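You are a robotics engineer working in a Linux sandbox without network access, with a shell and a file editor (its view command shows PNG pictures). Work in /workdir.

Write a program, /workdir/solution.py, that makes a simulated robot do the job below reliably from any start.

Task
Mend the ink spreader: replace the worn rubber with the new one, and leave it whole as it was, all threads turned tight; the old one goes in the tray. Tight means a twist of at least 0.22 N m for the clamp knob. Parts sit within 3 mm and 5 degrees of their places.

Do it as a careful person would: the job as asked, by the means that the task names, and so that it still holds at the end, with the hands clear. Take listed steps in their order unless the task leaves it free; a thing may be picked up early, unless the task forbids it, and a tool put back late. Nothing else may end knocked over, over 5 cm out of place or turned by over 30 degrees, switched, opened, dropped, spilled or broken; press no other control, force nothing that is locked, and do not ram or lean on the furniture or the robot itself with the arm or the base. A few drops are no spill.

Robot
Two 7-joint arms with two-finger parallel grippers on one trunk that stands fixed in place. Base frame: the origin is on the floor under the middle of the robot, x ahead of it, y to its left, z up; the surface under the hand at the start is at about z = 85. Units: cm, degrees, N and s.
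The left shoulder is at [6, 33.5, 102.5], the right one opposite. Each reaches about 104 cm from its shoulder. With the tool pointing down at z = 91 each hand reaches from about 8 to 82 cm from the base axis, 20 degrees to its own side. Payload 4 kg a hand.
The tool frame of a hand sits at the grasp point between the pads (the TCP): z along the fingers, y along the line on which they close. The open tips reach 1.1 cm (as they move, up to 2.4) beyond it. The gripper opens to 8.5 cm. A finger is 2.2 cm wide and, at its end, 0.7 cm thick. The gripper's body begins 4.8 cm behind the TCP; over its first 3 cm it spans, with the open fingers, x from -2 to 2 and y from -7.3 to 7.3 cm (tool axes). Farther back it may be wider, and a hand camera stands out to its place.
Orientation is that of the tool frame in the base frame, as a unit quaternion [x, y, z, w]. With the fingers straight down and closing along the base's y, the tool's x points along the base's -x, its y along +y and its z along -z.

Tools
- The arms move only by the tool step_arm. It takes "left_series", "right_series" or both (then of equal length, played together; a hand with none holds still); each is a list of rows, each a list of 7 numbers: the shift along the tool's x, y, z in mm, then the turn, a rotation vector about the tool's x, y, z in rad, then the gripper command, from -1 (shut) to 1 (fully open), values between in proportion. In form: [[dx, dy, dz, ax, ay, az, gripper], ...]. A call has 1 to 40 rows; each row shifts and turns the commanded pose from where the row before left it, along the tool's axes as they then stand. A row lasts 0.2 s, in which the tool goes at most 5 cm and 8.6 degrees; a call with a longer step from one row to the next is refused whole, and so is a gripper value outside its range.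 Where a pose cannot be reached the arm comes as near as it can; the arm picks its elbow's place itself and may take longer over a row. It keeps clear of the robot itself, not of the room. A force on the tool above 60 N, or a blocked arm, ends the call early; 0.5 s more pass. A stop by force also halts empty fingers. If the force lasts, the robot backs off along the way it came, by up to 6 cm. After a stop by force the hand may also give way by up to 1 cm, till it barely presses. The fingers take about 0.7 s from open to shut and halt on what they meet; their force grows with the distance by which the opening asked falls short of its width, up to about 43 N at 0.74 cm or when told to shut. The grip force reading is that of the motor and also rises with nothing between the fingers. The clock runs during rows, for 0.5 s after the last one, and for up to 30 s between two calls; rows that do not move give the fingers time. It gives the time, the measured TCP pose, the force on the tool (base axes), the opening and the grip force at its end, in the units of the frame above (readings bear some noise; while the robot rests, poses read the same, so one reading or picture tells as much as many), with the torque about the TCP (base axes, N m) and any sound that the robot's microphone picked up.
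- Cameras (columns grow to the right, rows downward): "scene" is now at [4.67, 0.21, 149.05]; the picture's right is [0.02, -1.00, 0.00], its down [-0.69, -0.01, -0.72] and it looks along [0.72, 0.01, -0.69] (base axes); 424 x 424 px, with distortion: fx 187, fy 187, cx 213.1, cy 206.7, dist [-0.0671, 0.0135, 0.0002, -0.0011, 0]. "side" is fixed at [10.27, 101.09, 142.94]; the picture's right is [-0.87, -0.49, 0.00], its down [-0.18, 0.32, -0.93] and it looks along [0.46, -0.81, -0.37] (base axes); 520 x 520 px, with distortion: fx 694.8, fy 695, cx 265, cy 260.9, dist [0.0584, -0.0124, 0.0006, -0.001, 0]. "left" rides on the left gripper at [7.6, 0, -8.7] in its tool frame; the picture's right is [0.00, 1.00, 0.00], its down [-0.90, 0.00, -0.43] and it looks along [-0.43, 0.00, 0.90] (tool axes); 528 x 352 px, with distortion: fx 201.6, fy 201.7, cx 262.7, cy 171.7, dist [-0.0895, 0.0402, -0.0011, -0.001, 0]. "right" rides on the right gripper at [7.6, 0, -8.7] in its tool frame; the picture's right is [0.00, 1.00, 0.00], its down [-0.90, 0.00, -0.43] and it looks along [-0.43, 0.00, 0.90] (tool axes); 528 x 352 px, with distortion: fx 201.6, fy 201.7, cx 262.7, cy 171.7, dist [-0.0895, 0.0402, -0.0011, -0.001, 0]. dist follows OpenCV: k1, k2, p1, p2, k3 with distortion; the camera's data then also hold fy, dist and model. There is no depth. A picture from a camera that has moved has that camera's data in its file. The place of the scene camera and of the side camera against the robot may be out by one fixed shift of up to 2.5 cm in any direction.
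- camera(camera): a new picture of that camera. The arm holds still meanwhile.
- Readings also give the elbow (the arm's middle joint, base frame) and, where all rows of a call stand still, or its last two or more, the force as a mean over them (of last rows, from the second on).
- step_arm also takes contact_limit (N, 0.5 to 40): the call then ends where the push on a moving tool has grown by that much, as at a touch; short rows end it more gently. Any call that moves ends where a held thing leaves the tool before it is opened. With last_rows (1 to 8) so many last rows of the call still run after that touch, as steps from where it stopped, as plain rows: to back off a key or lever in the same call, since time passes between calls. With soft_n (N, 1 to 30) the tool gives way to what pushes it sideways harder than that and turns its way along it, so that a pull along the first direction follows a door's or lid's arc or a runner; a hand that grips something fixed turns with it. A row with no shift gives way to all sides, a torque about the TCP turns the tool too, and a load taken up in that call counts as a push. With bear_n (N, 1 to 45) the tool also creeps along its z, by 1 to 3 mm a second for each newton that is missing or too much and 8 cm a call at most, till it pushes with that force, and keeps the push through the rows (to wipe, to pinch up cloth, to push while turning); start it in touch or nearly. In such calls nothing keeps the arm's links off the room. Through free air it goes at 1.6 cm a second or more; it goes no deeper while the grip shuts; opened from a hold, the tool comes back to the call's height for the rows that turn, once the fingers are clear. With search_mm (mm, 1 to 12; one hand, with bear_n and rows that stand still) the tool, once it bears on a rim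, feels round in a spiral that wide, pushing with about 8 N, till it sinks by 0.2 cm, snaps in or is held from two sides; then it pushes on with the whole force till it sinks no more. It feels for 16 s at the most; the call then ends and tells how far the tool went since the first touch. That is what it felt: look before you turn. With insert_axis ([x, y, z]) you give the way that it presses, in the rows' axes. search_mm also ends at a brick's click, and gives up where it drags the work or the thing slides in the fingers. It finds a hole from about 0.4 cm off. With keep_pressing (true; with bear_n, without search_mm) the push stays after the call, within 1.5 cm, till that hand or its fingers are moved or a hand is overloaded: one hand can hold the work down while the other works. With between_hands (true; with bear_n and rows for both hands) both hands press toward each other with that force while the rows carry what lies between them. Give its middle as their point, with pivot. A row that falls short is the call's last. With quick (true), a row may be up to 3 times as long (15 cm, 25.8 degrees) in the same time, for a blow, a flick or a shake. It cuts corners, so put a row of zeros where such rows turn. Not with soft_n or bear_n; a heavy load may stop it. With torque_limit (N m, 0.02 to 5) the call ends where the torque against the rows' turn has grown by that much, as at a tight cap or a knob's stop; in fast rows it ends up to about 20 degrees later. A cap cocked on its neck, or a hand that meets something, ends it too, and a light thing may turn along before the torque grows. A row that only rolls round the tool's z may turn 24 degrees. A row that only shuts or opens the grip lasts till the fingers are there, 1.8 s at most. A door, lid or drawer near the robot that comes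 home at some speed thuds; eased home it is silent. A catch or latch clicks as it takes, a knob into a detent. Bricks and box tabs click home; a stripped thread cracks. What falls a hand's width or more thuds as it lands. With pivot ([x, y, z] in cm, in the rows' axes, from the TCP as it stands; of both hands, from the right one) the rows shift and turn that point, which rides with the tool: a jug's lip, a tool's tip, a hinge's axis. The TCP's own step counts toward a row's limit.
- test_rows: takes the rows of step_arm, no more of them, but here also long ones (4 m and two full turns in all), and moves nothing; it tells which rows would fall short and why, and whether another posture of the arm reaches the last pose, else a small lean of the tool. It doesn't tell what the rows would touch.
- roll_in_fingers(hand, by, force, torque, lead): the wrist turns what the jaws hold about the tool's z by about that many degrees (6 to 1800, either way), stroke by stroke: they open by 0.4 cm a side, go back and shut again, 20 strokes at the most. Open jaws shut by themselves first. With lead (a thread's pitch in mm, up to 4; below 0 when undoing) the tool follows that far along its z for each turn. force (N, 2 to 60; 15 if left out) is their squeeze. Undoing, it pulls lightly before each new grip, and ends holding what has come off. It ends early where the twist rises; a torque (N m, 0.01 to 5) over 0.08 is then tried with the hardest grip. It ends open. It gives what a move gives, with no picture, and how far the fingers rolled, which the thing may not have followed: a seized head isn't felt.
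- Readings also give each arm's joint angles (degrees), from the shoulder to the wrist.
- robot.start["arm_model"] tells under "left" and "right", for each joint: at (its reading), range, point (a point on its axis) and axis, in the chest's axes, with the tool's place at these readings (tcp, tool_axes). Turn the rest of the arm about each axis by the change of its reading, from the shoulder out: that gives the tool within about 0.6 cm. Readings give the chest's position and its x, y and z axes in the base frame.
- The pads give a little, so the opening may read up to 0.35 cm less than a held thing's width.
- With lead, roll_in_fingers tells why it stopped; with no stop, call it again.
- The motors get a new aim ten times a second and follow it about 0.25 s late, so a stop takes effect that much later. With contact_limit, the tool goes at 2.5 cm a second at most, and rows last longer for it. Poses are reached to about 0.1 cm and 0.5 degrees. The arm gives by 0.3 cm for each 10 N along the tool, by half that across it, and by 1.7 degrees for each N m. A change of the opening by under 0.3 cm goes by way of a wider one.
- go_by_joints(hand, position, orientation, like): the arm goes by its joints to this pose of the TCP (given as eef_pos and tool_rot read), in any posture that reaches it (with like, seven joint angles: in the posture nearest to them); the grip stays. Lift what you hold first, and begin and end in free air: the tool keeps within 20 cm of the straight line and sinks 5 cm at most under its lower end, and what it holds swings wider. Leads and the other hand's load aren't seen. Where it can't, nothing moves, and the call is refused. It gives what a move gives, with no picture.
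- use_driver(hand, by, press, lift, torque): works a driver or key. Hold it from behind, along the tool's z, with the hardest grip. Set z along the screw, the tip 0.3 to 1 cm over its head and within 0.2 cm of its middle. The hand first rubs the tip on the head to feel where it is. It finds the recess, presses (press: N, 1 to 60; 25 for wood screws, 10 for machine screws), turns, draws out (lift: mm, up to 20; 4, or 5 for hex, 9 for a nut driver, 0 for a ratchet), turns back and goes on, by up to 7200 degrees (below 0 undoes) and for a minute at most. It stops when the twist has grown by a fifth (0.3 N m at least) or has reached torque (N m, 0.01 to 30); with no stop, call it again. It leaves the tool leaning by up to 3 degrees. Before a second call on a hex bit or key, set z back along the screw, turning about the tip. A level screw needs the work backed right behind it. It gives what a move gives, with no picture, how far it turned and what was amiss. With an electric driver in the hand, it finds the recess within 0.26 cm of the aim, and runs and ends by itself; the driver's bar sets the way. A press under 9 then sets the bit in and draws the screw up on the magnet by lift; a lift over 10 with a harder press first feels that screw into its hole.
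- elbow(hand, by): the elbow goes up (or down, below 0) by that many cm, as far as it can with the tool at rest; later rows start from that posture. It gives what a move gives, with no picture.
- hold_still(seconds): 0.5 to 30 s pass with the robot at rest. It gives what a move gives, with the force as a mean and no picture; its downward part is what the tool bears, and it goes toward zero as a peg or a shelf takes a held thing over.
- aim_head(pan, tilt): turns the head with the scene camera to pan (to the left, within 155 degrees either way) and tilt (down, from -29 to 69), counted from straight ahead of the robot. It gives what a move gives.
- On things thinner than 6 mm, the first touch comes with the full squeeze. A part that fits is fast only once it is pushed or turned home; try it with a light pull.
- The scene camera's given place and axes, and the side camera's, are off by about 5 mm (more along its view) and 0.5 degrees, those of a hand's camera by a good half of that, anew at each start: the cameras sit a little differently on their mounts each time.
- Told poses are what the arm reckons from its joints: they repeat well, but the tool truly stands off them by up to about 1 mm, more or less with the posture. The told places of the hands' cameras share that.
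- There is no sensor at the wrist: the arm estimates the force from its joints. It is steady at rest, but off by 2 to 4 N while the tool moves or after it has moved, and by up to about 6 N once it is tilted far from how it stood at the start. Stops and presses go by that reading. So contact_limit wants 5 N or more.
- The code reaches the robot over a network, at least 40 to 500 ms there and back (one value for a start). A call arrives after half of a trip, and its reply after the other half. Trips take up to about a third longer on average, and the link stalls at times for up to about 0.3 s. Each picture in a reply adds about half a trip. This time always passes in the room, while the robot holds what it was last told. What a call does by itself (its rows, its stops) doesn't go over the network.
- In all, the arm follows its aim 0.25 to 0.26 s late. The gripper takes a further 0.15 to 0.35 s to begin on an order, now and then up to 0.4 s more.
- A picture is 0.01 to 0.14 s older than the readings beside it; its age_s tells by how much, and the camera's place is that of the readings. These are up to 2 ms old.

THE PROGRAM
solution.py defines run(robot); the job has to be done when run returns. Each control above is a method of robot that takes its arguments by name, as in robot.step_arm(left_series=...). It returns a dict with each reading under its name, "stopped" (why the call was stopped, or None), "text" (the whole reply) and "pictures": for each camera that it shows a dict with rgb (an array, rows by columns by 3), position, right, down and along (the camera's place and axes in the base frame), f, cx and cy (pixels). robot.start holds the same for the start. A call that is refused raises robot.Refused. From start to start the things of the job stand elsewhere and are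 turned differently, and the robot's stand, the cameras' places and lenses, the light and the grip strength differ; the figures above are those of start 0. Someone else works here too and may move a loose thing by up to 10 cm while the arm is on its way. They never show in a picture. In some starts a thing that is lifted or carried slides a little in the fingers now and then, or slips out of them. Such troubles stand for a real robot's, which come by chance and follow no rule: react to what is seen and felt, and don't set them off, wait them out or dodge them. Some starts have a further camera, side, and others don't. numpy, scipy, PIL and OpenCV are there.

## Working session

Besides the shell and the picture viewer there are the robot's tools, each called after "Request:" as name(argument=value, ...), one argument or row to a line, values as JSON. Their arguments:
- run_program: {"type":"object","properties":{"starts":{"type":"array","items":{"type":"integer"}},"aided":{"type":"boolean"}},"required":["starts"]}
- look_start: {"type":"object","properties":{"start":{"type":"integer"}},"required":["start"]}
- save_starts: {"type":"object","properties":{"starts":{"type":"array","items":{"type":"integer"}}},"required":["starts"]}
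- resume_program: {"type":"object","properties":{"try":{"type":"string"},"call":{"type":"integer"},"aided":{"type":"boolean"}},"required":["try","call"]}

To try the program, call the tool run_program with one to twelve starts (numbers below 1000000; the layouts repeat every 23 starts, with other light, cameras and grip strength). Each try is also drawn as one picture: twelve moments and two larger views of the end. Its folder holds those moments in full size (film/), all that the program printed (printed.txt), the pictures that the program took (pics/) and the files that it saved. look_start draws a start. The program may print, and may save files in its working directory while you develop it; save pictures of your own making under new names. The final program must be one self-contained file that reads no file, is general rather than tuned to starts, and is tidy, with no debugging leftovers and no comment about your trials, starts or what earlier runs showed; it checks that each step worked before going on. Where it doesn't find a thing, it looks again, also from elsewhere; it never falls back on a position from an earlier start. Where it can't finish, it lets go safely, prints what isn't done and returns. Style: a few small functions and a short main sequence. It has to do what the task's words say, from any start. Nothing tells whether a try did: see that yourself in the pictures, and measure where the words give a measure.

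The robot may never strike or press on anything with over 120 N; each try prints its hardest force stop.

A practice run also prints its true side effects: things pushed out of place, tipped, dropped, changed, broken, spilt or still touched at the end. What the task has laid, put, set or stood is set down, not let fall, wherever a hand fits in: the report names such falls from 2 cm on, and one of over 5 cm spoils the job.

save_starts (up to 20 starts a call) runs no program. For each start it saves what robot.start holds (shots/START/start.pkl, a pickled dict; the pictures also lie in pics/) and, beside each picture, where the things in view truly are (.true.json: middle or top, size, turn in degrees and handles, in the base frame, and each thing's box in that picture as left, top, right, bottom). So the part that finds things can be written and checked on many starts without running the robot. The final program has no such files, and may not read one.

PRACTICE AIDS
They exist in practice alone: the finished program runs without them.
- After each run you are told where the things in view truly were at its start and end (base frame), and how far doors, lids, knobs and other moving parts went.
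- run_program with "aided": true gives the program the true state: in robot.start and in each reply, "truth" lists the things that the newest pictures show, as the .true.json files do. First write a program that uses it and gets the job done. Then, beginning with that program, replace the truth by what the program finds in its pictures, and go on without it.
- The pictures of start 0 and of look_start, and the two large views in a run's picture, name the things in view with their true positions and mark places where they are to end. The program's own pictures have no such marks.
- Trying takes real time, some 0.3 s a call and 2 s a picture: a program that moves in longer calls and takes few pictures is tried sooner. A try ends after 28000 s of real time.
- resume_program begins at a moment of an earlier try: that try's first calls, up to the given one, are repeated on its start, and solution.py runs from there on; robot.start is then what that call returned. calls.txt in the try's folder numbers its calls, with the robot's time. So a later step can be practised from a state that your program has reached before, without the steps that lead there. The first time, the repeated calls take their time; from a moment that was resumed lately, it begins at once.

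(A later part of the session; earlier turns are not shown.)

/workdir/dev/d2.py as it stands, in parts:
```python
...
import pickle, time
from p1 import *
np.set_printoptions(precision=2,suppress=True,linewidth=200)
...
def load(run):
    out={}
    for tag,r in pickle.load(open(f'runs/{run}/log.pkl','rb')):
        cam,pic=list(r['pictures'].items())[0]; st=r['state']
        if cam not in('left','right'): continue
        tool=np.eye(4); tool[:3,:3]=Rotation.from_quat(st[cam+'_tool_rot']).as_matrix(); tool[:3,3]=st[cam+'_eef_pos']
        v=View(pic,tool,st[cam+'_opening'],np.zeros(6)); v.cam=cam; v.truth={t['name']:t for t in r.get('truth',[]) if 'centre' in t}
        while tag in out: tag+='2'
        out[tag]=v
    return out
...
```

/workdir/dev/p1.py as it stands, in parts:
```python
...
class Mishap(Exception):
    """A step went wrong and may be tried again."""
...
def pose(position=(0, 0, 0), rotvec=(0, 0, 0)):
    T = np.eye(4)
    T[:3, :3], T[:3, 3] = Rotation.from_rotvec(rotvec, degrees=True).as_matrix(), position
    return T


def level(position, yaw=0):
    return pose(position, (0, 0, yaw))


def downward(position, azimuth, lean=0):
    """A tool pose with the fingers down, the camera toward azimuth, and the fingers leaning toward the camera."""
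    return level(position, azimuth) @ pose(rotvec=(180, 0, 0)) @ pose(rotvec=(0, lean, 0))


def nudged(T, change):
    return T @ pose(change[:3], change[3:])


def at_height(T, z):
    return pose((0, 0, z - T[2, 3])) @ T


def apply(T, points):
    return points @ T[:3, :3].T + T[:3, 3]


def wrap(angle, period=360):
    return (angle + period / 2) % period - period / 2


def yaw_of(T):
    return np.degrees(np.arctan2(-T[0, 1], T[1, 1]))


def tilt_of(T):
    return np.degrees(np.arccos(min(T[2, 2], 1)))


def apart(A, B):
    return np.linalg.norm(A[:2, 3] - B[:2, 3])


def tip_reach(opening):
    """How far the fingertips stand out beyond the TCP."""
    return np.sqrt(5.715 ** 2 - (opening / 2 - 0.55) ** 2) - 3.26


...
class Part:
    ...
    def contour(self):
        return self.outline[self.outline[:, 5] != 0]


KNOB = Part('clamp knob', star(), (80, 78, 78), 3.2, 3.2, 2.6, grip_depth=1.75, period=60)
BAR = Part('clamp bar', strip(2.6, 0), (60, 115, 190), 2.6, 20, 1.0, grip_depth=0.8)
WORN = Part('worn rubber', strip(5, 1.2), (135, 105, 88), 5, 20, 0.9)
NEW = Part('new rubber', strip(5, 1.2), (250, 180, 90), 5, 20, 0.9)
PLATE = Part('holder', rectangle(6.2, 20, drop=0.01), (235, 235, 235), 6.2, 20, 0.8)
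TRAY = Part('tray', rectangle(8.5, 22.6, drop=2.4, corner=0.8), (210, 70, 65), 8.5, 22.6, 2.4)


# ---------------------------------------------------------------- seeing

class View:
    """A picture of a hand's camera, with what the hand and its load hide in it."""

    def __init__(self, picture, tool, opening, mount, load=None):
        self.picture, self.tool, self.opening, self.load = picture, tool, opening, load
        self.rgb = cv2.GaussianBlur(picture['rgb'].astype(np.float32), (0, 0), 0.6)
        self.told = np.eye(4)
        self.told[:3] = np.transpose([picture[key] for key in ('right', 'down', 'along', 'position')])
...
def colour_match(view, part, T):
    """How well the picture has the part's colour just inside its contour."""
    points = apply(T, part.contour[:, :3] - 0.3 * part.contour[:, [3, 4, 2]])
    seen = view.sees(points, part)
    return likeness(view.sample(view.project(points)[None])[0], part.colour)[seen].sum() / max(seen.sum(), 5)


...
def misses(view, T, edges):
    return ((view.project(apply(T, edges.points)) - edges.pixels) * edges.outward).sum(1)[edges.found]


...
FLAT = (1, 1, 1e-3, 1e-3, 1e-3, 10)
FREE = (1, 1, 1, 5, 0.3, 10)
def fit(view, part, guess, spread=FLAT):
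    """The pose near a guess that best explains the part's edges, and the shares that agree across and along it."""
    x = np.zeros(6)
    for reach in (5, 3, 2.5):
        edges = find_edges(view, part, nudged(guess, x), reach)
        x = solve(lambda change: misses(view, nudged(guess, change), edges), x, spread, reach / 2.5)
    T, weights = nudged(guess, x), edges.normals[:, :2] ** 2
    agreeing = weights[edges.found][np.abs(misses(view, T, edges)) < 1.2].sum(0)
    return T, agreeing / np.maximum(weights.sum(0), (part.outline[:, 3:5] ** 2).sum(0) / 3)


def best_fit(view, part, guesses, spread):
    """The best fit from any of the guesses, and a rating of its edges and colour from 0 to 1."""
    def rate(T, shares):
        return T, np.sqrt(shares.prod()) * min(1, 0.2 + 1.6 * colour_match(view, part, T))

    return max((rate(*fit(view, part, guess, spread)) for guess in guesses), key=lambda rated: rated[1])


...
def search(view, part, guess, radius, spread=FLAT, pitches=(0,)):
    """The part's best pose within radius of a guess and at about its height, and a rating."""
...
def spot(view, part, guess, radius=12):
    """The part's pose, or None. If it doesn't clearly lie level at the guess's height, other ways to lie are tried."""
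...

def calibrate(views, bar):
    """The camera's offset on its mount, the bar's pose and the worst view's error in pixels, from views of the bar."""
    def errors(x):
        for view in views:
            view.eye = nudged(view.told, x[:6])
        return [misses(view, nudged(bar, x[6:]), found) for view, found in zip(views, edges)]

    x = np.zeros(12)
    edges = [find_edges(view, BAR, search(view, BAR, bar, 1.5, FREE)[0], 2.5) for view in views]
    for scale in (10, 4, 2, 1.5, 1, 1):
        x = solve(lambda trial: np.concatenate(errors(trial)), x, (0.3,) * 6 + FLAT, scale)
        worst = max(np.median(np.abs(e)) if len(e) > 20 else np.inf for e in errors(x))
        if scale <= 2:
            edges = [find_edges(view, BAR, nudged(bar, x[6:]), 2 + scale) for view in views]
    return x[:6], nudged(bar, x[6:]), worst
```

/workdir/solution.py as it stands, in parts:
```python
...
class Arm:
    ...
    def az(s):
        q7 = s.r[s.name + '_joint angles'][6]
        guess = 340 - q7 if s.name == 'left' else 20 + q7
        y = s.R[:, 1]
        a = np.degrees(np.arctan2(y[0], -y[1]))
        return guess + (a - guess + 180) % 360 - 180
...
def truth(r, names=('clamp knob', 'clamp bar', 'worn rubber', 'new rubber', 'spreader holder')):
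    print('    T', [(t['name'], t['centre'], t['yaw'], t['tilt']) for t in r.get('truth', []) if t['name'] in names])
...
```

```bash
cd /workdir; cat > dev/p2.py <<'E'


# ---------------------------------------------------------------- one hand

class Hand:
    REACH = 72.3  # from the shoulder to the wrist
    WRIST = 30.95  # from the wrist to the TCP

    def __init__(self, robot, name):
        self.robot, self.name, self.reply = robot, name, robot.start
        self.side = 1 if name == 'left' else -1
        self.shoulder = np.array([6, 33.5 * self.side, 102.5])
        self.home = 180 + 90 * self.side  # the azimuth for ordinary work, camera inward
        self.middle = 180 + 160 * self.side  # the azimuth halfway along the wrist's roll
        self.width, self.mount = 8.5, np.zeros(6)
        self.part = self.hold = self.origin = None  # the load, its pose in the tool frame, and where it came from

    def reading(self, key):
        return self.reply[f'{self.name}_{key}']

    @property
    def tool(self):
        return pose(self.reading('eef_pos'), Rotation.from_quat(self.reading('tool_rot')).as_rotvec(degrees=True))

    @property
    def load(self):
        return self.tool @ self.hold

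    def azimuth(self, tool, offset=0):
        return self.middle + offset + wrap(yaw_of(tool) - 180 - self.middle - offset)

    def span(self, tool):
        return np.linalg.norm(tool[:3, 3] - self.WRIST * tool[:3, 2] - self.shoulder)

    def within_reach(self, tool):
        inward = (self.shoulder - tool[:3, 3]) * [1, 1, 0]
        for _ in range(100):
            if self.span(tool) > self.REACH + 0.5:
                tool = pose(0.3 * inward / np.linalg.norm(inward)) @ tool
        return tool

    def grips(self, part):
        return -0.45 < self.reading('opening') - part.width < 0.7

    def play(self, steps, **options):
        """Run steps of shift (cm) and turn (degrees) in the tool frame, and notice a load that gets lost."""
        rows = [[*map(float, 10 * s[:3]), *map(float, np.radians(s[3:])), self.width / 4.25 - 1] for s in steps]
        for first in range(0, len(rows), 40):
            self.reply = self.robot.step_arm(**{f'{self.name}_series': rows[first:first + 40]}, **options)
            if self.part and not self.grips(self.part):
                raise Mishap(f'the {self.part.name} slipped out of the fingers')
            if self.reply['stopped']:
                break

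    def move(self, goal, step=3.0, **options):
        """Go straight to a tool pose, rolling the way that the wrist allows."""
        ends = []
        for T, offset in ((self.tool, -self.side * self.reading('joint angles')[6]), (goal, 0)):
            azimuth = self.azimuth(T, offset)
            ends.append(np.r_[T[:3, 3], azimuth, change(downward(T[:3, 3], azimuth), T)[3:]])
        way = ends[1] - ends[0]
        count = int(max(np.linalg.norm(way[:3]) / step, (abs(way[3]) + np.linalg.norm(way[4:])) / 8)) + 1
        path = [downward(s[:3], s[3]) @ pose(rotvec=s[4:]) for s in np.linspace(*ends, count + 1)]
        self.play([change(a, b) for a, b in zip(path, path[1:])], **options)

    def reach(self, goal, tolerance=0.1, step=2.5):
        for _ in range(3):
            self.move(goal, step)
            error = change(self.tool, goal)
            if np.linalg.norm(error[:3]) < tolerance and np.linalg.norm(error[3:]) < 8 * tolerance:
                break

    def lower(self, goal, slack, step=0.25):
        """Go down to a tool pose gently; tells how far above it the hand was stopped. Beyond slack it tries twice."""
        for _ in range(2):
            self.move(goal, step, contact_limit=6)
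            short = self.tool[2, 3] - goal[2, 3]
            if short < slack:
                break
        return short

    def rise(self, z, step=1.0):
        if self.tool[2, 3] < z - 0.2:
            self.move(at_height(self.tool, z), step)

    def open_to(self, width):
        self.width, self.part = width, None
        self.play([np.zeros(6)])

    def roll(self, by, **options):
        self.reply = self.robot.roll_in_fingers(hand=self.name, by=by, lead=10 * PITCH * np.sign(by), force=30, **options)
        self.width = min(self.reading('opening'), 8.5)

    def look(self):
        """Take a picture, and from it bring the load's pose in the fingers up to date."""
        picture = self.robot.camera(camera=self.name)['pictures'][self.name]
        view = View(picture, self.tool, self.reading('opening'), self.mount)
        if self.part:
            view.load = self.part, follow(view, self.part, self.load)
            self.hold = np.linalg.inv(self.tool) @ view.load[1]
        return view

    def bring(self, goal):
        """Take the load to a pose, allowing for any slide in the fingers; gives the picture taken there."""
        for _ in range(3):
            self.reach(goal @ np.linalg.inv(self.hold), step=2.0)
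            before, view = self.hold, self.look()
            if np.abs(change(before, self.hold) / [1, 1, 1, 8, 8, 8]).max() < 0.3:
                break
        return view

    def set_down(self, goal):
        """Lower the load onto a pose; tells how far above it it came to rest."""
        return self.lower(pose((0, 0, -0.4)) @ goal @ np.linalg.inv(self.hold), 0.85) - 0.4


# ---------------------------------------------------------------- both hands and what they know of the bench

class Bench:
    def __init__(self, robot):
        self.hands = Hand(robot, 'left'), Hand(robot, 'right')
        self.at = {}  # where each part was last seen
        self.board = TABLE + 1.2  # height of the board's top

    @property
    def cruise(self):
        """The TCP height at which empty hands travel and look."""
        return self.board + 9.3

    def aloft(self, part, T):
        """A pose of the part above T, just high enough to pass over the stud."""
        return level((*T[:2, 3], self.board + PLATE.height + STUD + 1 + part.height), yaw_of(T))

    def use(self, hand):
        for other in self.hands:
            if other is not hand:
                self.park(other)
        return hand

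    def travel(self, hand, goal):
        hand.rise(self.cruise)
        hand.width = 8.5
        hand.reach(hand.within_reach(goal), tolerance=1, step=3.5)

    def park(self, hand):
        rest = downward((42, 36 * hand.side, TABLE + 22), hand.home)
        if apart(hand.tool, rest) > 2:
            self.travel(hand, rest)

    def plan(self, part, poses, hands=None):
        """The hand, and its tool pose in the part's frame, that reach the part at all these poses most easily."""
        def strain(option):
            hand, grasp, lean = option
            tools = [self.aloft(part, T) @ grasp for T in poses]
            return 0.01 * abs(lean) + sum(
                max(hand.span(T) - hand.REACH, 0) + 0.002 * hand.span(T) + 0.001 * abs(hand.azimuth(T) - hand.home)
                + 10 * (abs(hand.azimuth(T) - hand.middle) > 160) for T in tools)

        tips = pose((0, 0, -tip_reach(part.width)))
        options = [(hand, downward((0, 0, abs(np.radians(lean)) - part.grip_depth), turn, lean) @ tips, lean)
                   for hand in hands or self.hands for turn in np.arange(90, 450, part.period)
                   for lean in ((0,) if part is KNOB else range(-16, 17, 4))]
        return min(options, key=strain)[:2]

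    def leads(self, part):
        """Places to look for a part: where it was last seen, then whatever is like it in views of the whole bench."""
        if part in self.at:
            yield self.at[part]
        side = np.sign(self.at[part][1, 3]) if part in self.at else 1 if part is TRAY else -1
        for x, y in ((54, 8), (54, -8), (54, 28), (54, -28), (44, 18), (44, -18)):
            hand = self.use(self.hands[0 if y * side > 0 else 1])
            self.travel(hand, downward((x, y * side, self.board + 15), 180, -20))
            T, rating = search(hand.look(), part, level((x + 10, y * side, self.board + 2)), 35)
            if rating > 0.3:
                yield T

    def locate(self, part, hand=None):
        """Find a part and measure its pose from straight above."""
        twin = self.at.get({WORN: NEW, NEW: WORN}.get(part))
        for guess in self.leads(part):
            for _ in range(3):
                looker, grasp = self.plan(part, [guess], hand and [hand])
                height = self.cruise + (3 if part is TRAY else 0)
                self.travel(self.use(looker), at_height(level(guess[:3, 3], yaw_of(guess)) @ grasp, height))
                T = spot(looker.look(), part, guess)
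                if T is None or (twin is not None and apart(T, twin) < 2):
                    break
                if apart(T, guess) < 1.5:
                    self.at[part] = T
                    return T
                guess = T
        raise Mishap(f'the {part.name} is nowhere to be seen')

    def straddle(self, part, goals=()):
        """Bring open fingers down on both sides of a part, with a hand that can take it on to the goals."""
        self.locate(part, self.plan(part, [self.at[part], *goals])[0])
        hand, grasp = self.plan(part, [self.at[part], *goals])
        above = pose((0, 0, part.grip_depth + 0.5))
        self.use(hand).width = part.width + 1.3
        hand.reach(at_height(self.at[part] @ grasp, max(self.cruise, hand.tool[2, 3])), tolerance=0.5)
        hand.lower(above @ self.at[part] @ grasp, 0.4, step=0.5)
        T, shares = fit(hand.look(), part, self.at[part])
        if shares.mean() < 0.45 or apart(T, self.at[part]) > 0.5:
            raise Mishap(f'the {part.name} is no longer where it was seen')
        self.at[part] = T
        hand.reach(above @ T @ grasp)
        if hand.lower(T @ grasp, 0.35) > 0.45:
            raise Mishap(f'the fingers met something beside the {part.name}')
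        return hand

    def fetch(self, part, goals=()):
        """Pick a part up, unless it is in a hand already, and lift it to carrying height."""
        hand = next((hand for hand in self.hands if hand.part is part), None)
        if hand is None:
            hand = self.straddle(part, goals)
            hand.open_to(0)
            if not hand.grips(part):
                raise Mishap(f'the fingers did not close on the {part.name}')
            hand.part, hand.origin, hand.hold = part, self.at[part], np.linalg.inv(hand.tool) @ self.at[part]
        hand.rise(hand.tool[2, 3] + self.aloft(part, hand.load)[2, 3] - hand.load[2, 3], step=0.5)
        hand.look()
        return hand

    def release(self, hand, gap=1.0):
        self.at[hand.part] = hand.load
        hand.open_to(hand.part.width + gap)
        hand.rise(self.cruise)

    def put_back(self, hand):
        hand.bring(self.aloft(hand.part, hand.load))
        hand.bring(self.aloft(hand.part, hand.origin))
        hand.set_down(hand.origin)
        self.release(hand)

    def tidy_hands(self):
        """After a mishap: note where a lost part fell, and lift empty fingers out of the way."""
        for hand in self.hands:
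            if hand.part and not hand.grips(hand.part):
                self.at[hand.part] = level((*hand.load[:2, 3], self.board + hand.part.height), yaw_of(hand.load))
                hand.part = None
            elif not hand.part and hand.width == 0:
                hand.open_to(min(hand.reading('opening') + 1.3, 8.5))
            if not hand.part:
                hand.rise(self.cruise)


# ---------------------------------------------------------------- the steps

def survey(bench):
    """Find the things, feel the spreader's height, and calibrate both hand cameras on the clamp bar."""
    bench.locate(TRAY)
    bench.locate(NEW)
    bar = bench.locate(BAR)
    hand = bench.plan(KNOB, [bar])[0]
    bench.use(hand).width = 1.0
    top = downward(apply(bar, np.array([0, 0, KNOB.height + tip_reach(1.0)])), hand.home)
    hand.reach(pose((0, 0, 2)) @ top, tolerance=0.3)
    if not 0.3 < hand.lower(pose((0, 0, -1.5)) @ top, 0) < 3:
        raise Mishap('the clamp knob was not felt on the bar')
    bar = at_height(bar, hand.tool[2, 3] - tip_reach(1.0) - KNOB.height)
    bench.board = bar[2, 3] - BAR.height - WORN.height - PLATE.height
    for looker in sorted(bench.hands, key=lambda other: other is not hand):
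        views = []
        for turn, lean, rise in ((-90, 0, 1), (90, 0, 1), (0, 30, 0), (0, 0, 0)):
            place = (*bar[:2, 3], bench.cruise + rise)
            bench.travel(bench.use(looker), downward(place, looker.home + turn * looker.side, lean))
            views.append(looker.look())
        mount, bar, error = calibrate(views, bar)
        if error > 0.8:
            raise Mishap(f'the {looker.name} camera could not be calibrated')
        looker.mount = mount
    ways = [bar @ level((0, 0, 0), turn) for turn in (0, 180)]
    bench.at[BAR] = bar = max(ways, key=lambda T: colour_match(views[-1], PLATE, T @ pose((1.8, 0, -1.9))))
    bench.at[KNOB] = bar @ KNOB_ON_BAR
    bench.at[WORN] = bar @ np.linalg.inv(BAR_ON_RUBBER)
    bench.at[PLATE] = bench.at[WORN] @ np.linalg.inv(RUBBER_ON_PLATE)


def undo_knob(bench):
    knob = bench.locate(KNOB)
    if apart(knob, bench.at[BAR]) > 1:
        return
    hand = bench.straddle(KNOB)
    hold = np.linalg.inv(hand.tool) @ bench.at[KNOB]
    for _ in range(3):
        hand.roll(-1800, torque=0.8)
        bench.at[KNOB] = hand.tool @ hold
        if 'come off' in (hand.reply['stopped'] or '') and hand.grips(KNOB):
            hand.part, hand.hold, hand.origin, hand.width = KNOB, hold, bench.at[KNOB], 0
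            return
    raise Mishap('the clamp knob does not come off')


def lay_aside(bench, part):
    """Set a part down on the board in front of the holder, clear of the other things."""
    def clearance(T):
        others = np.vstack([apply(P, other.contour[:, :3]) for other, P in bench.at.items() if other is not part])
        return min(np.linalg.norm((others - point)[:, :2], axis=1).min() for point in apply(T, part.contour[:, :3]))

    side = bench.plan(KNOB, [bench.at[PLATE]])[0].side
    offsets = (16, -16, 24, -24) if part is KNOB else (0, -22, 22)
    spots = [at_height(bench.at[PLATE] @ pose((-9, y * side, 0)), bench.board + part.height) for y in offsets]
    goal = max(spots, key=lambda T: min(clearance(T), 2.5))
    hand = bench.fetch(part, [] if part is KNOB else [goal])
    if part is KNOB:
        goal = level(goal[:3, 3], yaw_of(hand.load) + hand.home - hand.azimuth(hand.tool))
    hand.bring(bench.aloft(part, goal))
    if hand.set_down(goal) > 0.6:
        raise Mishap(f'something lies where the {part.name} was to be put')
    bench.release(hand)


def scrap_worn_rubber(bench):
    """The fingers can't open deep in the tray, so they hold the rubber by its upper edge and let go just inside."""
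    def inside(T):
        return (np.abs(change(bench.at[TRAY], T)[:2]) < 2.5).all() and T[2, 3] < bench.at[TRAY][2, 3] - 0.3

    def aligned(tray, T):
        return level(tray[:3, 3], yaw_of(T) + wrap(yaw_of(tray) - yaw_of(T), 180))

    if not any(hand.part for hand in bench.hands) and inside(bench.locate(WORN)):
        return
    hand = bench.fetch(WORN, [aligned(bench.at[TRAY], bench.at[WORN])])
    for back, along in ((7.5, 2), (7.5, 9), (7.5, -5), (14, 2)):
        toward_camera = hand.tool[:3, 0] * [1, 1, 0]
        beside = pose(along * toward_camera - [back, 0, 0]) @ bench.aloft(WORN, aligned(bench.at[TRAY], hand.load))
        tray, rating = search(hand.bring(beside), TRAY, at_height(bench.at[TRAY], bench.board + TRAY.height), 12)
        if rating > 0.55:
            break
    else:
        raise Mishap('the tray is not to be seen')
    bench.at[TRAY], goal = tray, aligned(tray, hand.load)
    seen, shares = fit(hand.bring(bench.aloft(WORN, goal)), TRAY, tray)
    if shares[0] < 0.3 or apart(seen, tray) > 0.6:
        raise Mishap('the tray is no longer where it was seen')
    tool = goal @ np.linalg.inv(hand.hold)
    tips = tool[2, 3] + tip_reach(WORN.width) * tool[2, 2] - abs(tool[2, 0])
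    if hand.lower(pose((0, 0, tray[2, 3] - 0.65 - tips)) @ tool, 0.3) > 0.3:
        raise Mishap('the worn rubber met the rim of the tray')
    bench.release(hand, gap=0.6)
    bench.at[WORN] = at_height(goal, bench.board + 0.4 + WORN.height)
    if not inside(bench.locate(WORN, hand)):
        raise Mishap('the worn rubber does not lie in the tray')


def seat(bench, part, base, place):
    """Put a strip over the stud and the pins, feeling round for them if it doesn't go down at once."""
    hand = bench.plan(part, [bench.at[part], bench.at[base] @ place])[0]
    if not hand.part:
        bench.locate(base, hand)
    goal = bench.at[base] @ place
    hand = bench.fetch(part, [goal if part is NEW else nearest_way(goal, bench.at[part])])
    goal = goal if part is NEW else nearest_way(goal, hand.load)
    for nudge in NUDGES:
        aim = nudged(goal, nudge)
        seen, shares = fit(hand.bring(bench.aloft(part, aim)), base, bench.at[base])
        if shares[0] < 0.3 or apart(seen, bench.at[base]) > 0.8:
            break
        hand.reach(pose((0, 0, -0.6)) @ bench.aloft(part, aim) @ np.linalg.inv(hand.hold), tolerance=0.06)
        if hand.set_down(aim) < 0.45:
            bench.release(hand)
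            bench.at[part] = goal
            if np.abs(change(goal, bench.locate(part, hand)) / [0.4, 0.4, 0.4, 3, 3, 3]).max() > 1:
                raise Mishap(f'the {part.name} does not lie in its place')
            return
    bench.put_back(hand)
    raise Mishap(f'the {part.name} did not go over the pins')


def nearest_way(goal, T):
    return goal @ level((0, 0, 0), 180 * round((yaw_of(T) - yaw_of(goal)) / 180))


def catches(hand):
    """Press the knob on the stud, give it half a turn and try it with a light pull; undo the turn if it is loose."""
    def half_turn(way):
        axis = -way * hand.hold[:3, 2]
        hand.play([np.r_[PITCH / 2 * axis, 180 * axis] / 22] * 22, pivot=hand.hold[:3, 3].tolist())

    hand.move(pose((0, 0, -0.15)) @ hand.tool)
    half_turn(1)
    pressed = hand.tool
    hand.move(pose((0, 0, 0.6)) @ pressed, step=0.15)
    caught = hand.tool[2, 3] - pressed[2, 3] < 0.28
    hand.move(pose((0, 0, -0.45)) @ hand.tool, step=0.15) if caught else half_turn(-1)
    return caught


def start_knob(bench):
    hand = bench.fetch(KNOB)
    top = bench.board + PLATE.height + STUD + KNOB.height - 0.05
    yaw = yaw_of(hand.load) + hand.middle + 100 * hand.side * hand.side - 10 - hand.azimuth(hand.tool)
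    for nudge in NUDGES:
        view = hand.bring(bench.aloft(KNOB, level(bench.at[BAR][:3, 3], yaw)))
        bar, shares = fit(view, BAR, bench.at[BAR])
        if shares.mean() < 0.35 or apart(bar, bench.at[BAR]) > 0.8:
            break
        aim = nudged(level((*(bar if shares.min() > 0.6 else bench.at[BAR])[:2, 3], top), yaw), nudge)
        hand.reach(pose((0, 0, 0.5)) @ aim @ np.linalg.inv(hand.hold), tolerance=0.06)
        if not -0.7 < hand.lower(pose((0, 0, -1)) @ aim @ np.linalg.inv(hand.hold), 0, step=0.2) - 1 < 0.9:
            break
        hand.hold = np.linalg.inv(hand.tool) @ at_height(hand.load, top)
        if catches(hand):
            return bench.release(hand, gap=1.3)
    bench.put_back(hand)
    bench.locate(BAR, hand)
    raise Mishap('the clamp knob did not catch its thread')


def tighten_knob(bench):
    """Turn the knob home; it is tight when it has run down to the bar and a fresh grip hardly turns it any more."""
    hand = bench.straddle(KNOB)
    for _ in range(6):
        before = hand.tool[2, 3]
        hand.roll(1800, torque=TORQUE)
        bench.at[KNOB] = pose((0, 0, hand.tool[2, 3] - before)) @ bench.at[KNOB]
        if 'twist' in (hand.reply['stopped'] or '') and hand.reply['fingers rolled'] < 45:
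            break
    else:
        raise Mishap('the clamp knob does not get tight')
    bench.at[KNOB] = bench.at[BAR] @ KNOB_ON_BAR
    if apart(bench.locate(KNOB, hand), bench.at[BAR]) > 0.45:
        raise Mishap('the clamp knob does not sit on the bar')


STEPS = (
    ('find the parts', survey),
    ('undo the clamp knob', undo_knob),
    ('lay the clamp knob aside', lambda bench: lay_aside(bench, KNOB)),
    ('take the clamp bar off', lambda bench: lay_aside(bench, BAR)),
    ('put the worn rubber in the tray', scrap_worn_rubber),
    ('fit the new rubber', lambda bench: seat(bench, NEW, PLATE, RUBBER_ON_PLATE)),
    ('fit the clamp bar', lambda bench: seat(bench, BAR, NEW, BAR_ON_RUBBER)),
    ('start the clamp knob on its thread', start_knob),
    ('tighten the clamp knob', tighten_knob),
)


def persist(bench, step, tries=5):
    for _ in range(tries):
        try:
            step(bench)
            return True
        except Mishap as mishap:
            print(f'Trouble: {mishap}.')
            bench.tidy_hands()
    return False


def let_go(bench):
    for hand in bench.hands:
        if hand.part:
            bench.put_back(hand)
    for hand in bench.hands:
        bench.park(hand)


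def run(robot):
    bench = Bench(robot)
    for done, (_, step) in enumerate(STEPS):
        if not persist(bench, step):
            print('Not done:', '; '.join(name for name, _ in STEPS[done:]) + '.')
            break
    else:
        print('The spreader is mended.')
    persist(bench, let_go)
E
python3 - <<'E'
s=open('dev/p1.py').read()
def rep(a,b):
    global s
    assert s.count(a)==1,a
    s=s.replace(a,b)
rep("""def nudged(T, change):
    return T @ pose(change[:3], change[3:])
""","""def nudged(T, by):
    return T @ pose(by[:3], by[3:])


def change(A, B):
    \"\"\"The shift and the turn, in A's frame, that lead from A to B.\"\"\"
    T = np.linalg.inv(A) @ B
    return np.r_[T[:3, 3], Rotation.from_matrix(T[:3, :3]).as_rotvec(degrees=True)]
""")
rep("lambda change: misses(view, nudged(guess, change), edges)","lambda trial: misses(view, nudged(guess, trial), edges)")
rep("""8.5, 22.6, 2.4)
""","""8.5, 22.6, 2.4)

RUBBER_ON_PLATE = pose((-1.7, 0, NEW.height))
BAR_ON_RUBBER = pose((1.2, 0, BAR.height))
KNOB_ON_BAR = pose((0, 0, KNOB.height))
STUD = 2.6  # its height over the plate
PITCH = 0.1
TORQUE = 0.4  # N m; well over the 0.22 that count as tight, as the arm's reading is rough
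TABLE = 85
NUDGES = [np.zeros(6)] + [np.array([0.17 * np.sin(a), 0.17 * np.cos(a), 0, 0, 0, 0])
                          for a in np.radians([0, 180, 60, 240, 120, 300])]
""")
rep("def calibrate(",'''def follow(view, part, T):
    """The pose of a held part that was at T and may have slid or swung in the fingers."""
    spread = FLAT if part is KNOB else FREE
    seen, rating = best_fit(view, part, [T], spread)
    if rating < 0.65:
        along, down = (T[:3, :3].T @ view.tool[:3, :3])[:, [0, 2]].T
        turns = [(0, 0, a) for a in (-20, 0, 20)] if part is KNOB else [(a, 0, 0) for a in range(-15, 16, 5)]
        guesses = [T @ pose(slide * along + sink * down, turn)
                   for slide in np.arange(-1.2, 1.3, 0.4) for sink in ((0,) if part is KNOB else (0, 0.4)) for turn in turns]
        seen, rating = max([(seen, rating + 0.05), best_fit(view, part, guesses, spread)], key=lambda rated: rated[1])
    return seen if rating > 0.35 else T


def calibrate(''')
open('dev/p1.py','w').write(s)
E
cat dev/p1.py dev/p2.py > dev/sol.py; rm dev/p1.py dev/p2.py; sed -i 's/from p1 import/from sol import/' dev/d2.py
cat > dev/wrap.py <<'E'


# ======== development wrapper
import pickle, sys, traceback
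_run, _LOG, _F = run, [], open('trace.txt', 'w')
def _p(*a): print(*a, file=_F, flush=True)
def _s(T): return '[%.2f %.2f %.2f | %.1f %.1f]' % (*T[:3, 3], yaw_of(T), tilt_of(T))
def _who():
    return '<'.join(f.name for f in traceback.extract_stack()[::-1] if f.name[0] not in '_<' and f.name not in ('run', 'persist', 'play', 'call'))[:70]
class _Robot:
    def __init__(s, r): s.r, s.start, s.Refused, s.n = r, r.start, r.Refused, 0
    def __getattr__(s, name):
        def call(**kw):
            r = getattr(s.r, name)(**kw); s.n += 1
            if name == 'camera':
                s.truth = {t['name']: t for t in r.get('truth', []) if 'centre' in t}
                return r
            h = kw.get('hand') or ('left' if 'left_series' in kw else 'right')
            T = pose(r[h + '_eef_pos'], Rotation.from_quat(r[h + '_tool_rot']).as_rotvec(degrees=True))
            _p('%3d t%.0f %s %s az %.1f op %.2f F %s Mz %s %s %s %s' % (s.n, r['t'], h[0], r[h + '_eef_pos'], (yaw_of(T) - 180) % 360, r[h + '_opening'], r[h + '_contact_force'], r[h + '_moment'][2], _who(), (r['stopped'] or '')[:90], r.get('fingers rolled', '')),
               [l for l in r['text'].splitlines() if 'sound' in l or 'heard' in l or 'short' in l] or '')
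            return r
        return call
_look = Hand.look
def _look2(self):
    view = _look(self)
    _LOG.append(dict(n=self.robot.n, who=_who(), cam=self.name, picture=view.picture, tool=view.tool, opening=view.opening, mount=self.mount, load=view.load and (view.load[0].name, view.load[1]), truth=self.robot.truth))
    with open('log.pkl', 'ab') as f: pickle.dump(_LOG.pop(), f)
    _p('%3d PIC %s' % (self.robot.n, _who()), ('load ' + _s(view.load[1]) + ' hold ' + str(np.round(change(pose(rotvec=(180, 0, 0)), self.hold), 2).tolist())) if view.load else '',
       '| T', ' '.join('%s %s %s/%s' % (n.split()[-1 if n[0] in 'cs' else 0], t['centre'], t['yaw'] + 90, t['tilt']) for n, t in self.robot.truth.items() if n in ('clamp knob', 'clamp bar', 'worn rubber', 'new rubber', 'spreader holder', 'tray')))
    return view
Hand.look = _look2
_depth = [0]
def _trace(name):
    f = globals()[name]
    def g(view, part, *a, **k):
        _depth[0] += 1
        try: r = f(view, part, *a, **k)
        finally: _depth[0] -= 1
        top = _depth[0] == 0
        if name == 'calibrate': _p('      calibrate', np.round(r[0], 2).tolist(), _s(r[1]), round(r[2], 2))
        elif name in ('spot', 'follow'):
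            if r is None: _p('      spot', part.name, None)
        elif top or (_depth[0] == 1 and name != 'fit' and 'calibrate' not in [x.name for x in traceback.extract_stack()]): _p('      %s %s %s %s' % (name, part.name, _s(r[0]), np.round(r[1], 2)))
        return r
    globals()[name] = g
for _n in ('fit', 'best_fit', 'search', 'spot', 'follow', 'calibrate'): _trace(_n)
_print = print
def print(*a, **k):
    _print(*a, **k)
    if 'file' not in k: _print('!!!', *a, file=_F, flush=True)
def run(robot):
    _run(_Robot(robot))
E
cat dev/sol.py dev/wrap.py > solution.py; python3 -c "import solution"; rm -f trace.txt
```

```text
(no output)
```

Request:
run_program(
  starts=[0,5,6,8,1,2],
  aided=true,
)

```text
start 0: the program ran to its end; ended at 504 s after 187 calls; force stops 0; side effects: none; picture: runs/016_start0/film.png
truly, at the start (base frame, cm): new rubber middle [72.0, -23.0, 87.4], turned -90.0 degrees; clamp bar middle [62.0, 1.0, 88.4], turned -90.0 degrees; clamp knob middle [62.0, 1.0, 90.2], turned -90.0 degrees; worn rubber middle [60.8, 1.0, 87.4], turned -90.0 degrees; tray top [73.5, 25.0, 86.6], turned -90.0 degrees; spreader holder middle [64.7, 1.0, 87.9], turned -90.0 degrees; tray middle [73.5, 25.0, 87.4], turned -90.0 degrees; spreader parts board middle [65.0, 1.0, 86.0], turned -90.0 degrees
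truly, at the end (base frame, cm): new rubber middle [60.8, 1.1, 87.4], turned -90.0 degrees; clamp bar middle [55.3, -5.5, 86.7], turned -90.0 degrees; clamp knob middle [53.3, 17.4, 87.5], turned 91.0 degrees; worn rubber middle [73.6, 24.9, 87.0], turned -89.0 degrees; tray top [73.6, 25.0, 86.6], turned -90.0 degrees; small squeegee middle [53.7, 57.0, 88.4], turned -90.0 degrees; front panel of the first station middle [42.7, -68.2, 85.0], its own corners [[38.8, -52.4, 85.0], [38.4, -82.5, 85.0], [49.0, -84.9, 85.0], [50.2, -53.0, 85.0]], 100% lying open; tray middle [73.6, 25.0, 87.4], turned -90.0 degrees; sample screen middle [72.5, 57.0, 86.3], turned -90.0 degrees; middle panel of the first station middle [59.0, -69.7, 85.0], its own corners [[55.0, -54.1, 85.0], [54.7, -84.0, 85.0], [65.1, -86.0, 85.0], [66.4, -55.0, 85.0]], 100% lying open
Trouble: the clamp bar is no longer where it was seen.
Trouble: the fingers met something beside the clamp bar.
Trouble: the fingers met something beside the clamp bar.
Trouble: the fingers met something beside the clamp bar.
Trouble: the fingers met something beside the clamp bar.
Not done: fit the clamp bar; start the clamp knob on its thread; tighten the clamp knob.

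start 5: the program ran to its end; ended at 771 s after 215 calls; force stops 0; side effects: none; picture: runs/016_start5/film.png
truly, at the start (base frame, cm): new rubber middle [72.0, -13.0, 87.4], turned -90.0 degrees; clamp bar middle [62.0, 11.0, 88.4], turned -90.0 degrees; clamp knob middle [62.0, 11.0, 90.2], turned -90.0 degrees; worn rubber middle [60.8, 11.0, 87.4], turned -90.0 degrees; tray top [73.5, 35.0, 86.6], turned -90.0 degrees; spreader holder middle [64.7, 11.0, 87.9], turned -90.0 degrees; spreader parts board middle [65.0, 11.0, 86.0], turned -90.0 degrees
truly, at the end (base frame, cm): new rubber middle [60.7, 11.0, 87.4], turned -90.0 degrees; clamp bar middle [61.9, 11.0, 88.4], turned -90.0 degrees; clamp knob middle [61.9, 11.0, 90.2], turned 141.0 degrees; worn rubber middle [73.3, 34.7, 87.0], turned -89.0 degrees; tray top [73.4, 35.0, 86.6], turned -90.0 degrees; front panel of the first station middle [42.7, -58.2, 85.0], its own corners [[38.8, -42.5, 85.0], [38.4, -72.5, 85.0], [49.0, -74.9, 85.0], [50.2, -43.1, 85.0]], 100% lying open; middle panel of the first station middle [58.9, -59.7, 85.0], its own corners [[55.0, -44.2, 85.0], [54.7, -74.0, 85.0], [65.1, -76.0, 85.0], [66.4, -45.0, 85.0]], 100% lying open; tray middle [73.4, 35.0, 87.4], turned -90.0 degrees; small squeegee middle [53.7, 67.0, 88.4], turned -90.0 degrees; spreader holder middle [64.6, 11.0, 87.9], turned -90.0 degrees; spreader parts board middle [65.0, 11.0, 86.0], turned -90.0 degrees
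Trouble: the right camera could not be calibrated.
The spreader is mended.

start 6: the program ran to its end; ended at 726 s after 187 calls; force stops 0; side effects: none; picture: runs/016_start6/film.png
truly, at the start (base frame, cm): new rubber middle [72.0, -33.0, 87.4], turned -90.0 degrees; clamp bar middle [62.0, -9.0, 88.4], turned -90.0 degrees; clamp knob middle [62.0, -9.0, 90.2], turned -90.0 degrees; worn rubber middle [60.8, -9.0, 87.4], turned -90.0 degrees; tray top [73.5, 15.0, 86.6], turned -90.0 degrees; tray middle [73.5, 15.0, 87.4], turned -90.0 degrees; spreader holder middle [64.7, -9.0, 87.9], turned -90.0 degrees; spreader parts board middle [65.0, -9.0, 86.0], turned -90.0 degrees; small squeegee middle [53.7, 47.0, 88.4], turned -90.0 degrees
truly, at the end (base frame, cm): new rubber middle [60.7, -9.1, 87.4], turned -90.0 degrees; clamp bar middle [62.0, -9.1, 88.4], turned -89.0 degrees; clamp knob middle [62.0, -9.0, 90.2], turned -114.0 degrees; worn rubber middle [73.3, 15.1, 87.0], turned -89.0 degrees; tray top [73.4, 15.0, 86.6], turned -90.0 degrees; small squeegee middle [53.7, 47.0, 88.4], turned -90.0 degrees; sample screen middle [72.5, 47.0, 86.3], turned -90.0 degrees; spreader holder middle [64.7, -9.0, 87.9], turned -90.0 degrees; spreader parts board middle [65.0, -9.0, 86.0], turned -90.0 degrees; tray middle [73.4, 15.0, 87.4], turned -90.0 degrees
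Trouble: the clamp knob is no longer where it was seen.
The spreader is mended.

start 8: the program ran to its end; ended at 795 s after 191 calls; force stops 0; side effects: none; picture: runs/016_start8/film.png
truly, at the start (base frame, cm): new rubber middle [72.0, -28.0, 87.4], turned -90.0 degrees; clamp bar middle [62.0, -4.0, 88.4], turned -90.0 degrees; clamp knob middle [62.0, -4.0, 90.2], turned -90.0 degrees; worn rubber middle [60.8, -4.0, 87.4], turned -90.0 degrees; tray top [73.5, 20.0, 86.6], turned -90.0 degrees; spreader holder middle [64.7, -4.0, 87.9], turned -90.0 degrees; spreader parts board middle [65.0, -4.0, 86.0], turned -90.0 degrees
truly, at the end (base frame, cm): new rubber middle [60.8, -4.1, 87.4], turned -90.0 degrees; clamp bar middle [62.0, -4.1, 88.4], turned -90.0 degrees; clamp knob middle [62.0, -4.1, 90.2], turned -171.0 degrees; worn rubber middle [73.4, 19.9, 87.0], turned -90.0 degrees; tray top [73.5, 20.0, 86.6], turned -90.0 degrees; small squeegee middle [53.7, 52.0, 88.4], turned -90.0 degrees; sample screen middle [72.5, 52.0, 86.3], turned -90.0 degrees; tray middle [73.5, 20.0, 87.4], turned -90.0 degrees; front panel of the first station middle [42.7, -73.2, 85.0], its own corners [[38.8, -57.5, 85.0], [38.4, -87.5, 85.0], [49.0, -89.9, 85.0], [50.2, -58.1, 85.0]], 100% lying open; spreader holder middle [64.7, -4.0, 87.9], turned -90.0 degrees; spreader parts board middle [65.0, -4.0, 86.0], turned -90.0 degrees
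Trouble: the clamp knob does not come off.
The spreader is mended.

start 1: the program ran to its end; ended at 527 s after 182 calls; force stops 0; side effects: none; picture: runs/016_start1/film.png
truly, at the start (base frame, cm): new rubber middle [72.0, -23.0, 87.4], turned -90.0 degrees; clamp bar middle [62.0, 1.0, 88.4], turned -90.0 degrees; clamp knob middle [62.0, 1.0, 90.2], turned -90.0 degrees; worn rubber middle [60.8, 1.0, 87.4], turned -90.0 degrees; tray top [73.5, 25.0, 86.6], turned -90.0 degrees; spreader holder middle [64.7, 1.0, 87.9], turned -90.0 degrees; spreader parts board middle [65.0, 1.0, 86.0], turned -90.0 degrees; tray middle [73.5, 25.0, 87.4], turned -90.0 degrees
truly, at the end (base frame, cm): new rubber middle [60.8, 1.0, 87.4], turned -90.0 degrees; clamp bar middle [56.0, -5.5, 86.7], turned -90.0 degrees; clamp knob middle [53.5, 17.2, 87.5], turned 86.0 degrees; worn rubber middle [73.5, 25.0, 87.0], turned -90.0 degrees; tray top [73.5, 25.0, 86.6], turned -90.0 degrees; small squeegee middle [53.7, 57.0, 88.4], turned -90.0 degrees; front panel of the first station middle [42.7, -68.2, 85.0], its own corners [[38.8, -52.5, 85.0], [38.4, -82.5, 85.0], [49.0, -84.9, 85.0], [50.2, -53.1, 85.0]], 100% lying open; tray middle [73.5, 25.0, 87.4], turned -90.0 degrees; sample screen middle [72.5, 57.0, 86.3], turned -90.0 degrees; middle panel of the first station middle [58.9, -69.7, 85.0], its own corners [[55.0, -54.2, 85.0], [54.7, -84.0, 85.0], [65.1, -86.0, 85.0], [66.4, -55.0, 85.0]], 100% lying open
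Trouble: the clamp bar is no longer where it was seen.
Trouble: the fingers met something beside the clamp bar.
Trouble: the fingers met something beside the clamp bar.
Trouble: the fingers met something beside the clamp bar.
Trouble: the fingers met something beside the clamp bar.
Not done: fit the clamp bar; start the clamp knob on its thread; tighten the clamp knob.

start 2: the program ran to its end; ended at 426 s after 110 calls; force stops 0; side effects: none; picture: runs/016_start2/film.png
truly, at the start (base frame, cm): new rubber middle [72.0, -18.0, 87.4], turned -90.0 degrees; clamp bar middle [62.0, 6.0, 88.4], turned -90.0 degrees; clamp knob middle [62.0, 6.0, 90.2], turned -90.0 degrees; worn rubber middle [60.8, 6.0, 87.4], turned -90.0 degrees; tray top [73.5, 30.0, 86.6], turned -90.0 degrees; spreader holder middle [64.7, 6.0, 87.9], turned -90.0 degrees; spreader parts board middle [65.0, 6.0, 86.0], turned -90.0 degrees; tray middle [73.5, 30.0, 87.4], turned -90.0 degrees
truly, at the end (base frame, cm): new rubber middle [72.0, -18.0, 87.4], turned -90.0 degrees; clamp bar middle [62.0, 6.0, 88.4], turned -90.0 degrees; clamp knob middle [59.8, 8.4, 89.8], turned 95.0 degrees; worn rubber middle [60.8, 6.0, 87.4], turned -90.0 degrees; tray top [73.5, 30.0, 86.6], turned -90.0 degrees; small squeegee middle [53.7, 62.0, 88.4], turned -90.0 degrees; front panel of the first station middle [42.7, -63.2, 85.0], its own corners [[38.8, -47.5, 85.0], [38.4, -77.5, 85.0], [49.0, -79.9, 85.0], [50.2, -48.1, 85.0]], 100% lying open; tray middle [73.5, 30.0, 87.4], turned -90.0 degrees; middle panel of the first station middle [58.9, -64.7, 85.0], its own corners [[55.0, -49.2, 85.0], [54.7, -79.0, 85.0], [65.1, -81.0, 85.0], [66.4, -50.0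, 85.0]], 100% lying open; first near register stop middle [19.2, -64.6, 84.3], slid to 0.0 (shut -4.0, open 4.0); spreader holder middle [64.7, 6.0, 87.9], turned -90.0 degrees; spreader parts board middle [65.0, 6.0, 86.0], turned -90.0 degrees
truly, parts that move: first near register stop slides from -40 (shut) to 40 (open) mm: 0 at the start, 0 to 0 on the way, 0 at the end
Trouble: the left camera could not be calibrated.
Trouble: something lies where the clamp knob was to be put.
Trouble: something lies where the clamp knob was to be put.
Trouble: something lies where the clamp knob was to be put.
Trouble: something lies where the clamp knob was to be put.
Trouble: something lies where the clamp knob was to be put.
Not done: lay the clamp knob aside; take the clamp bar off; put the worn rubber in the tray; fit the new rubber; fit the clamp bar; start the clamp knob on its thread; tighten the clamp knob.
```

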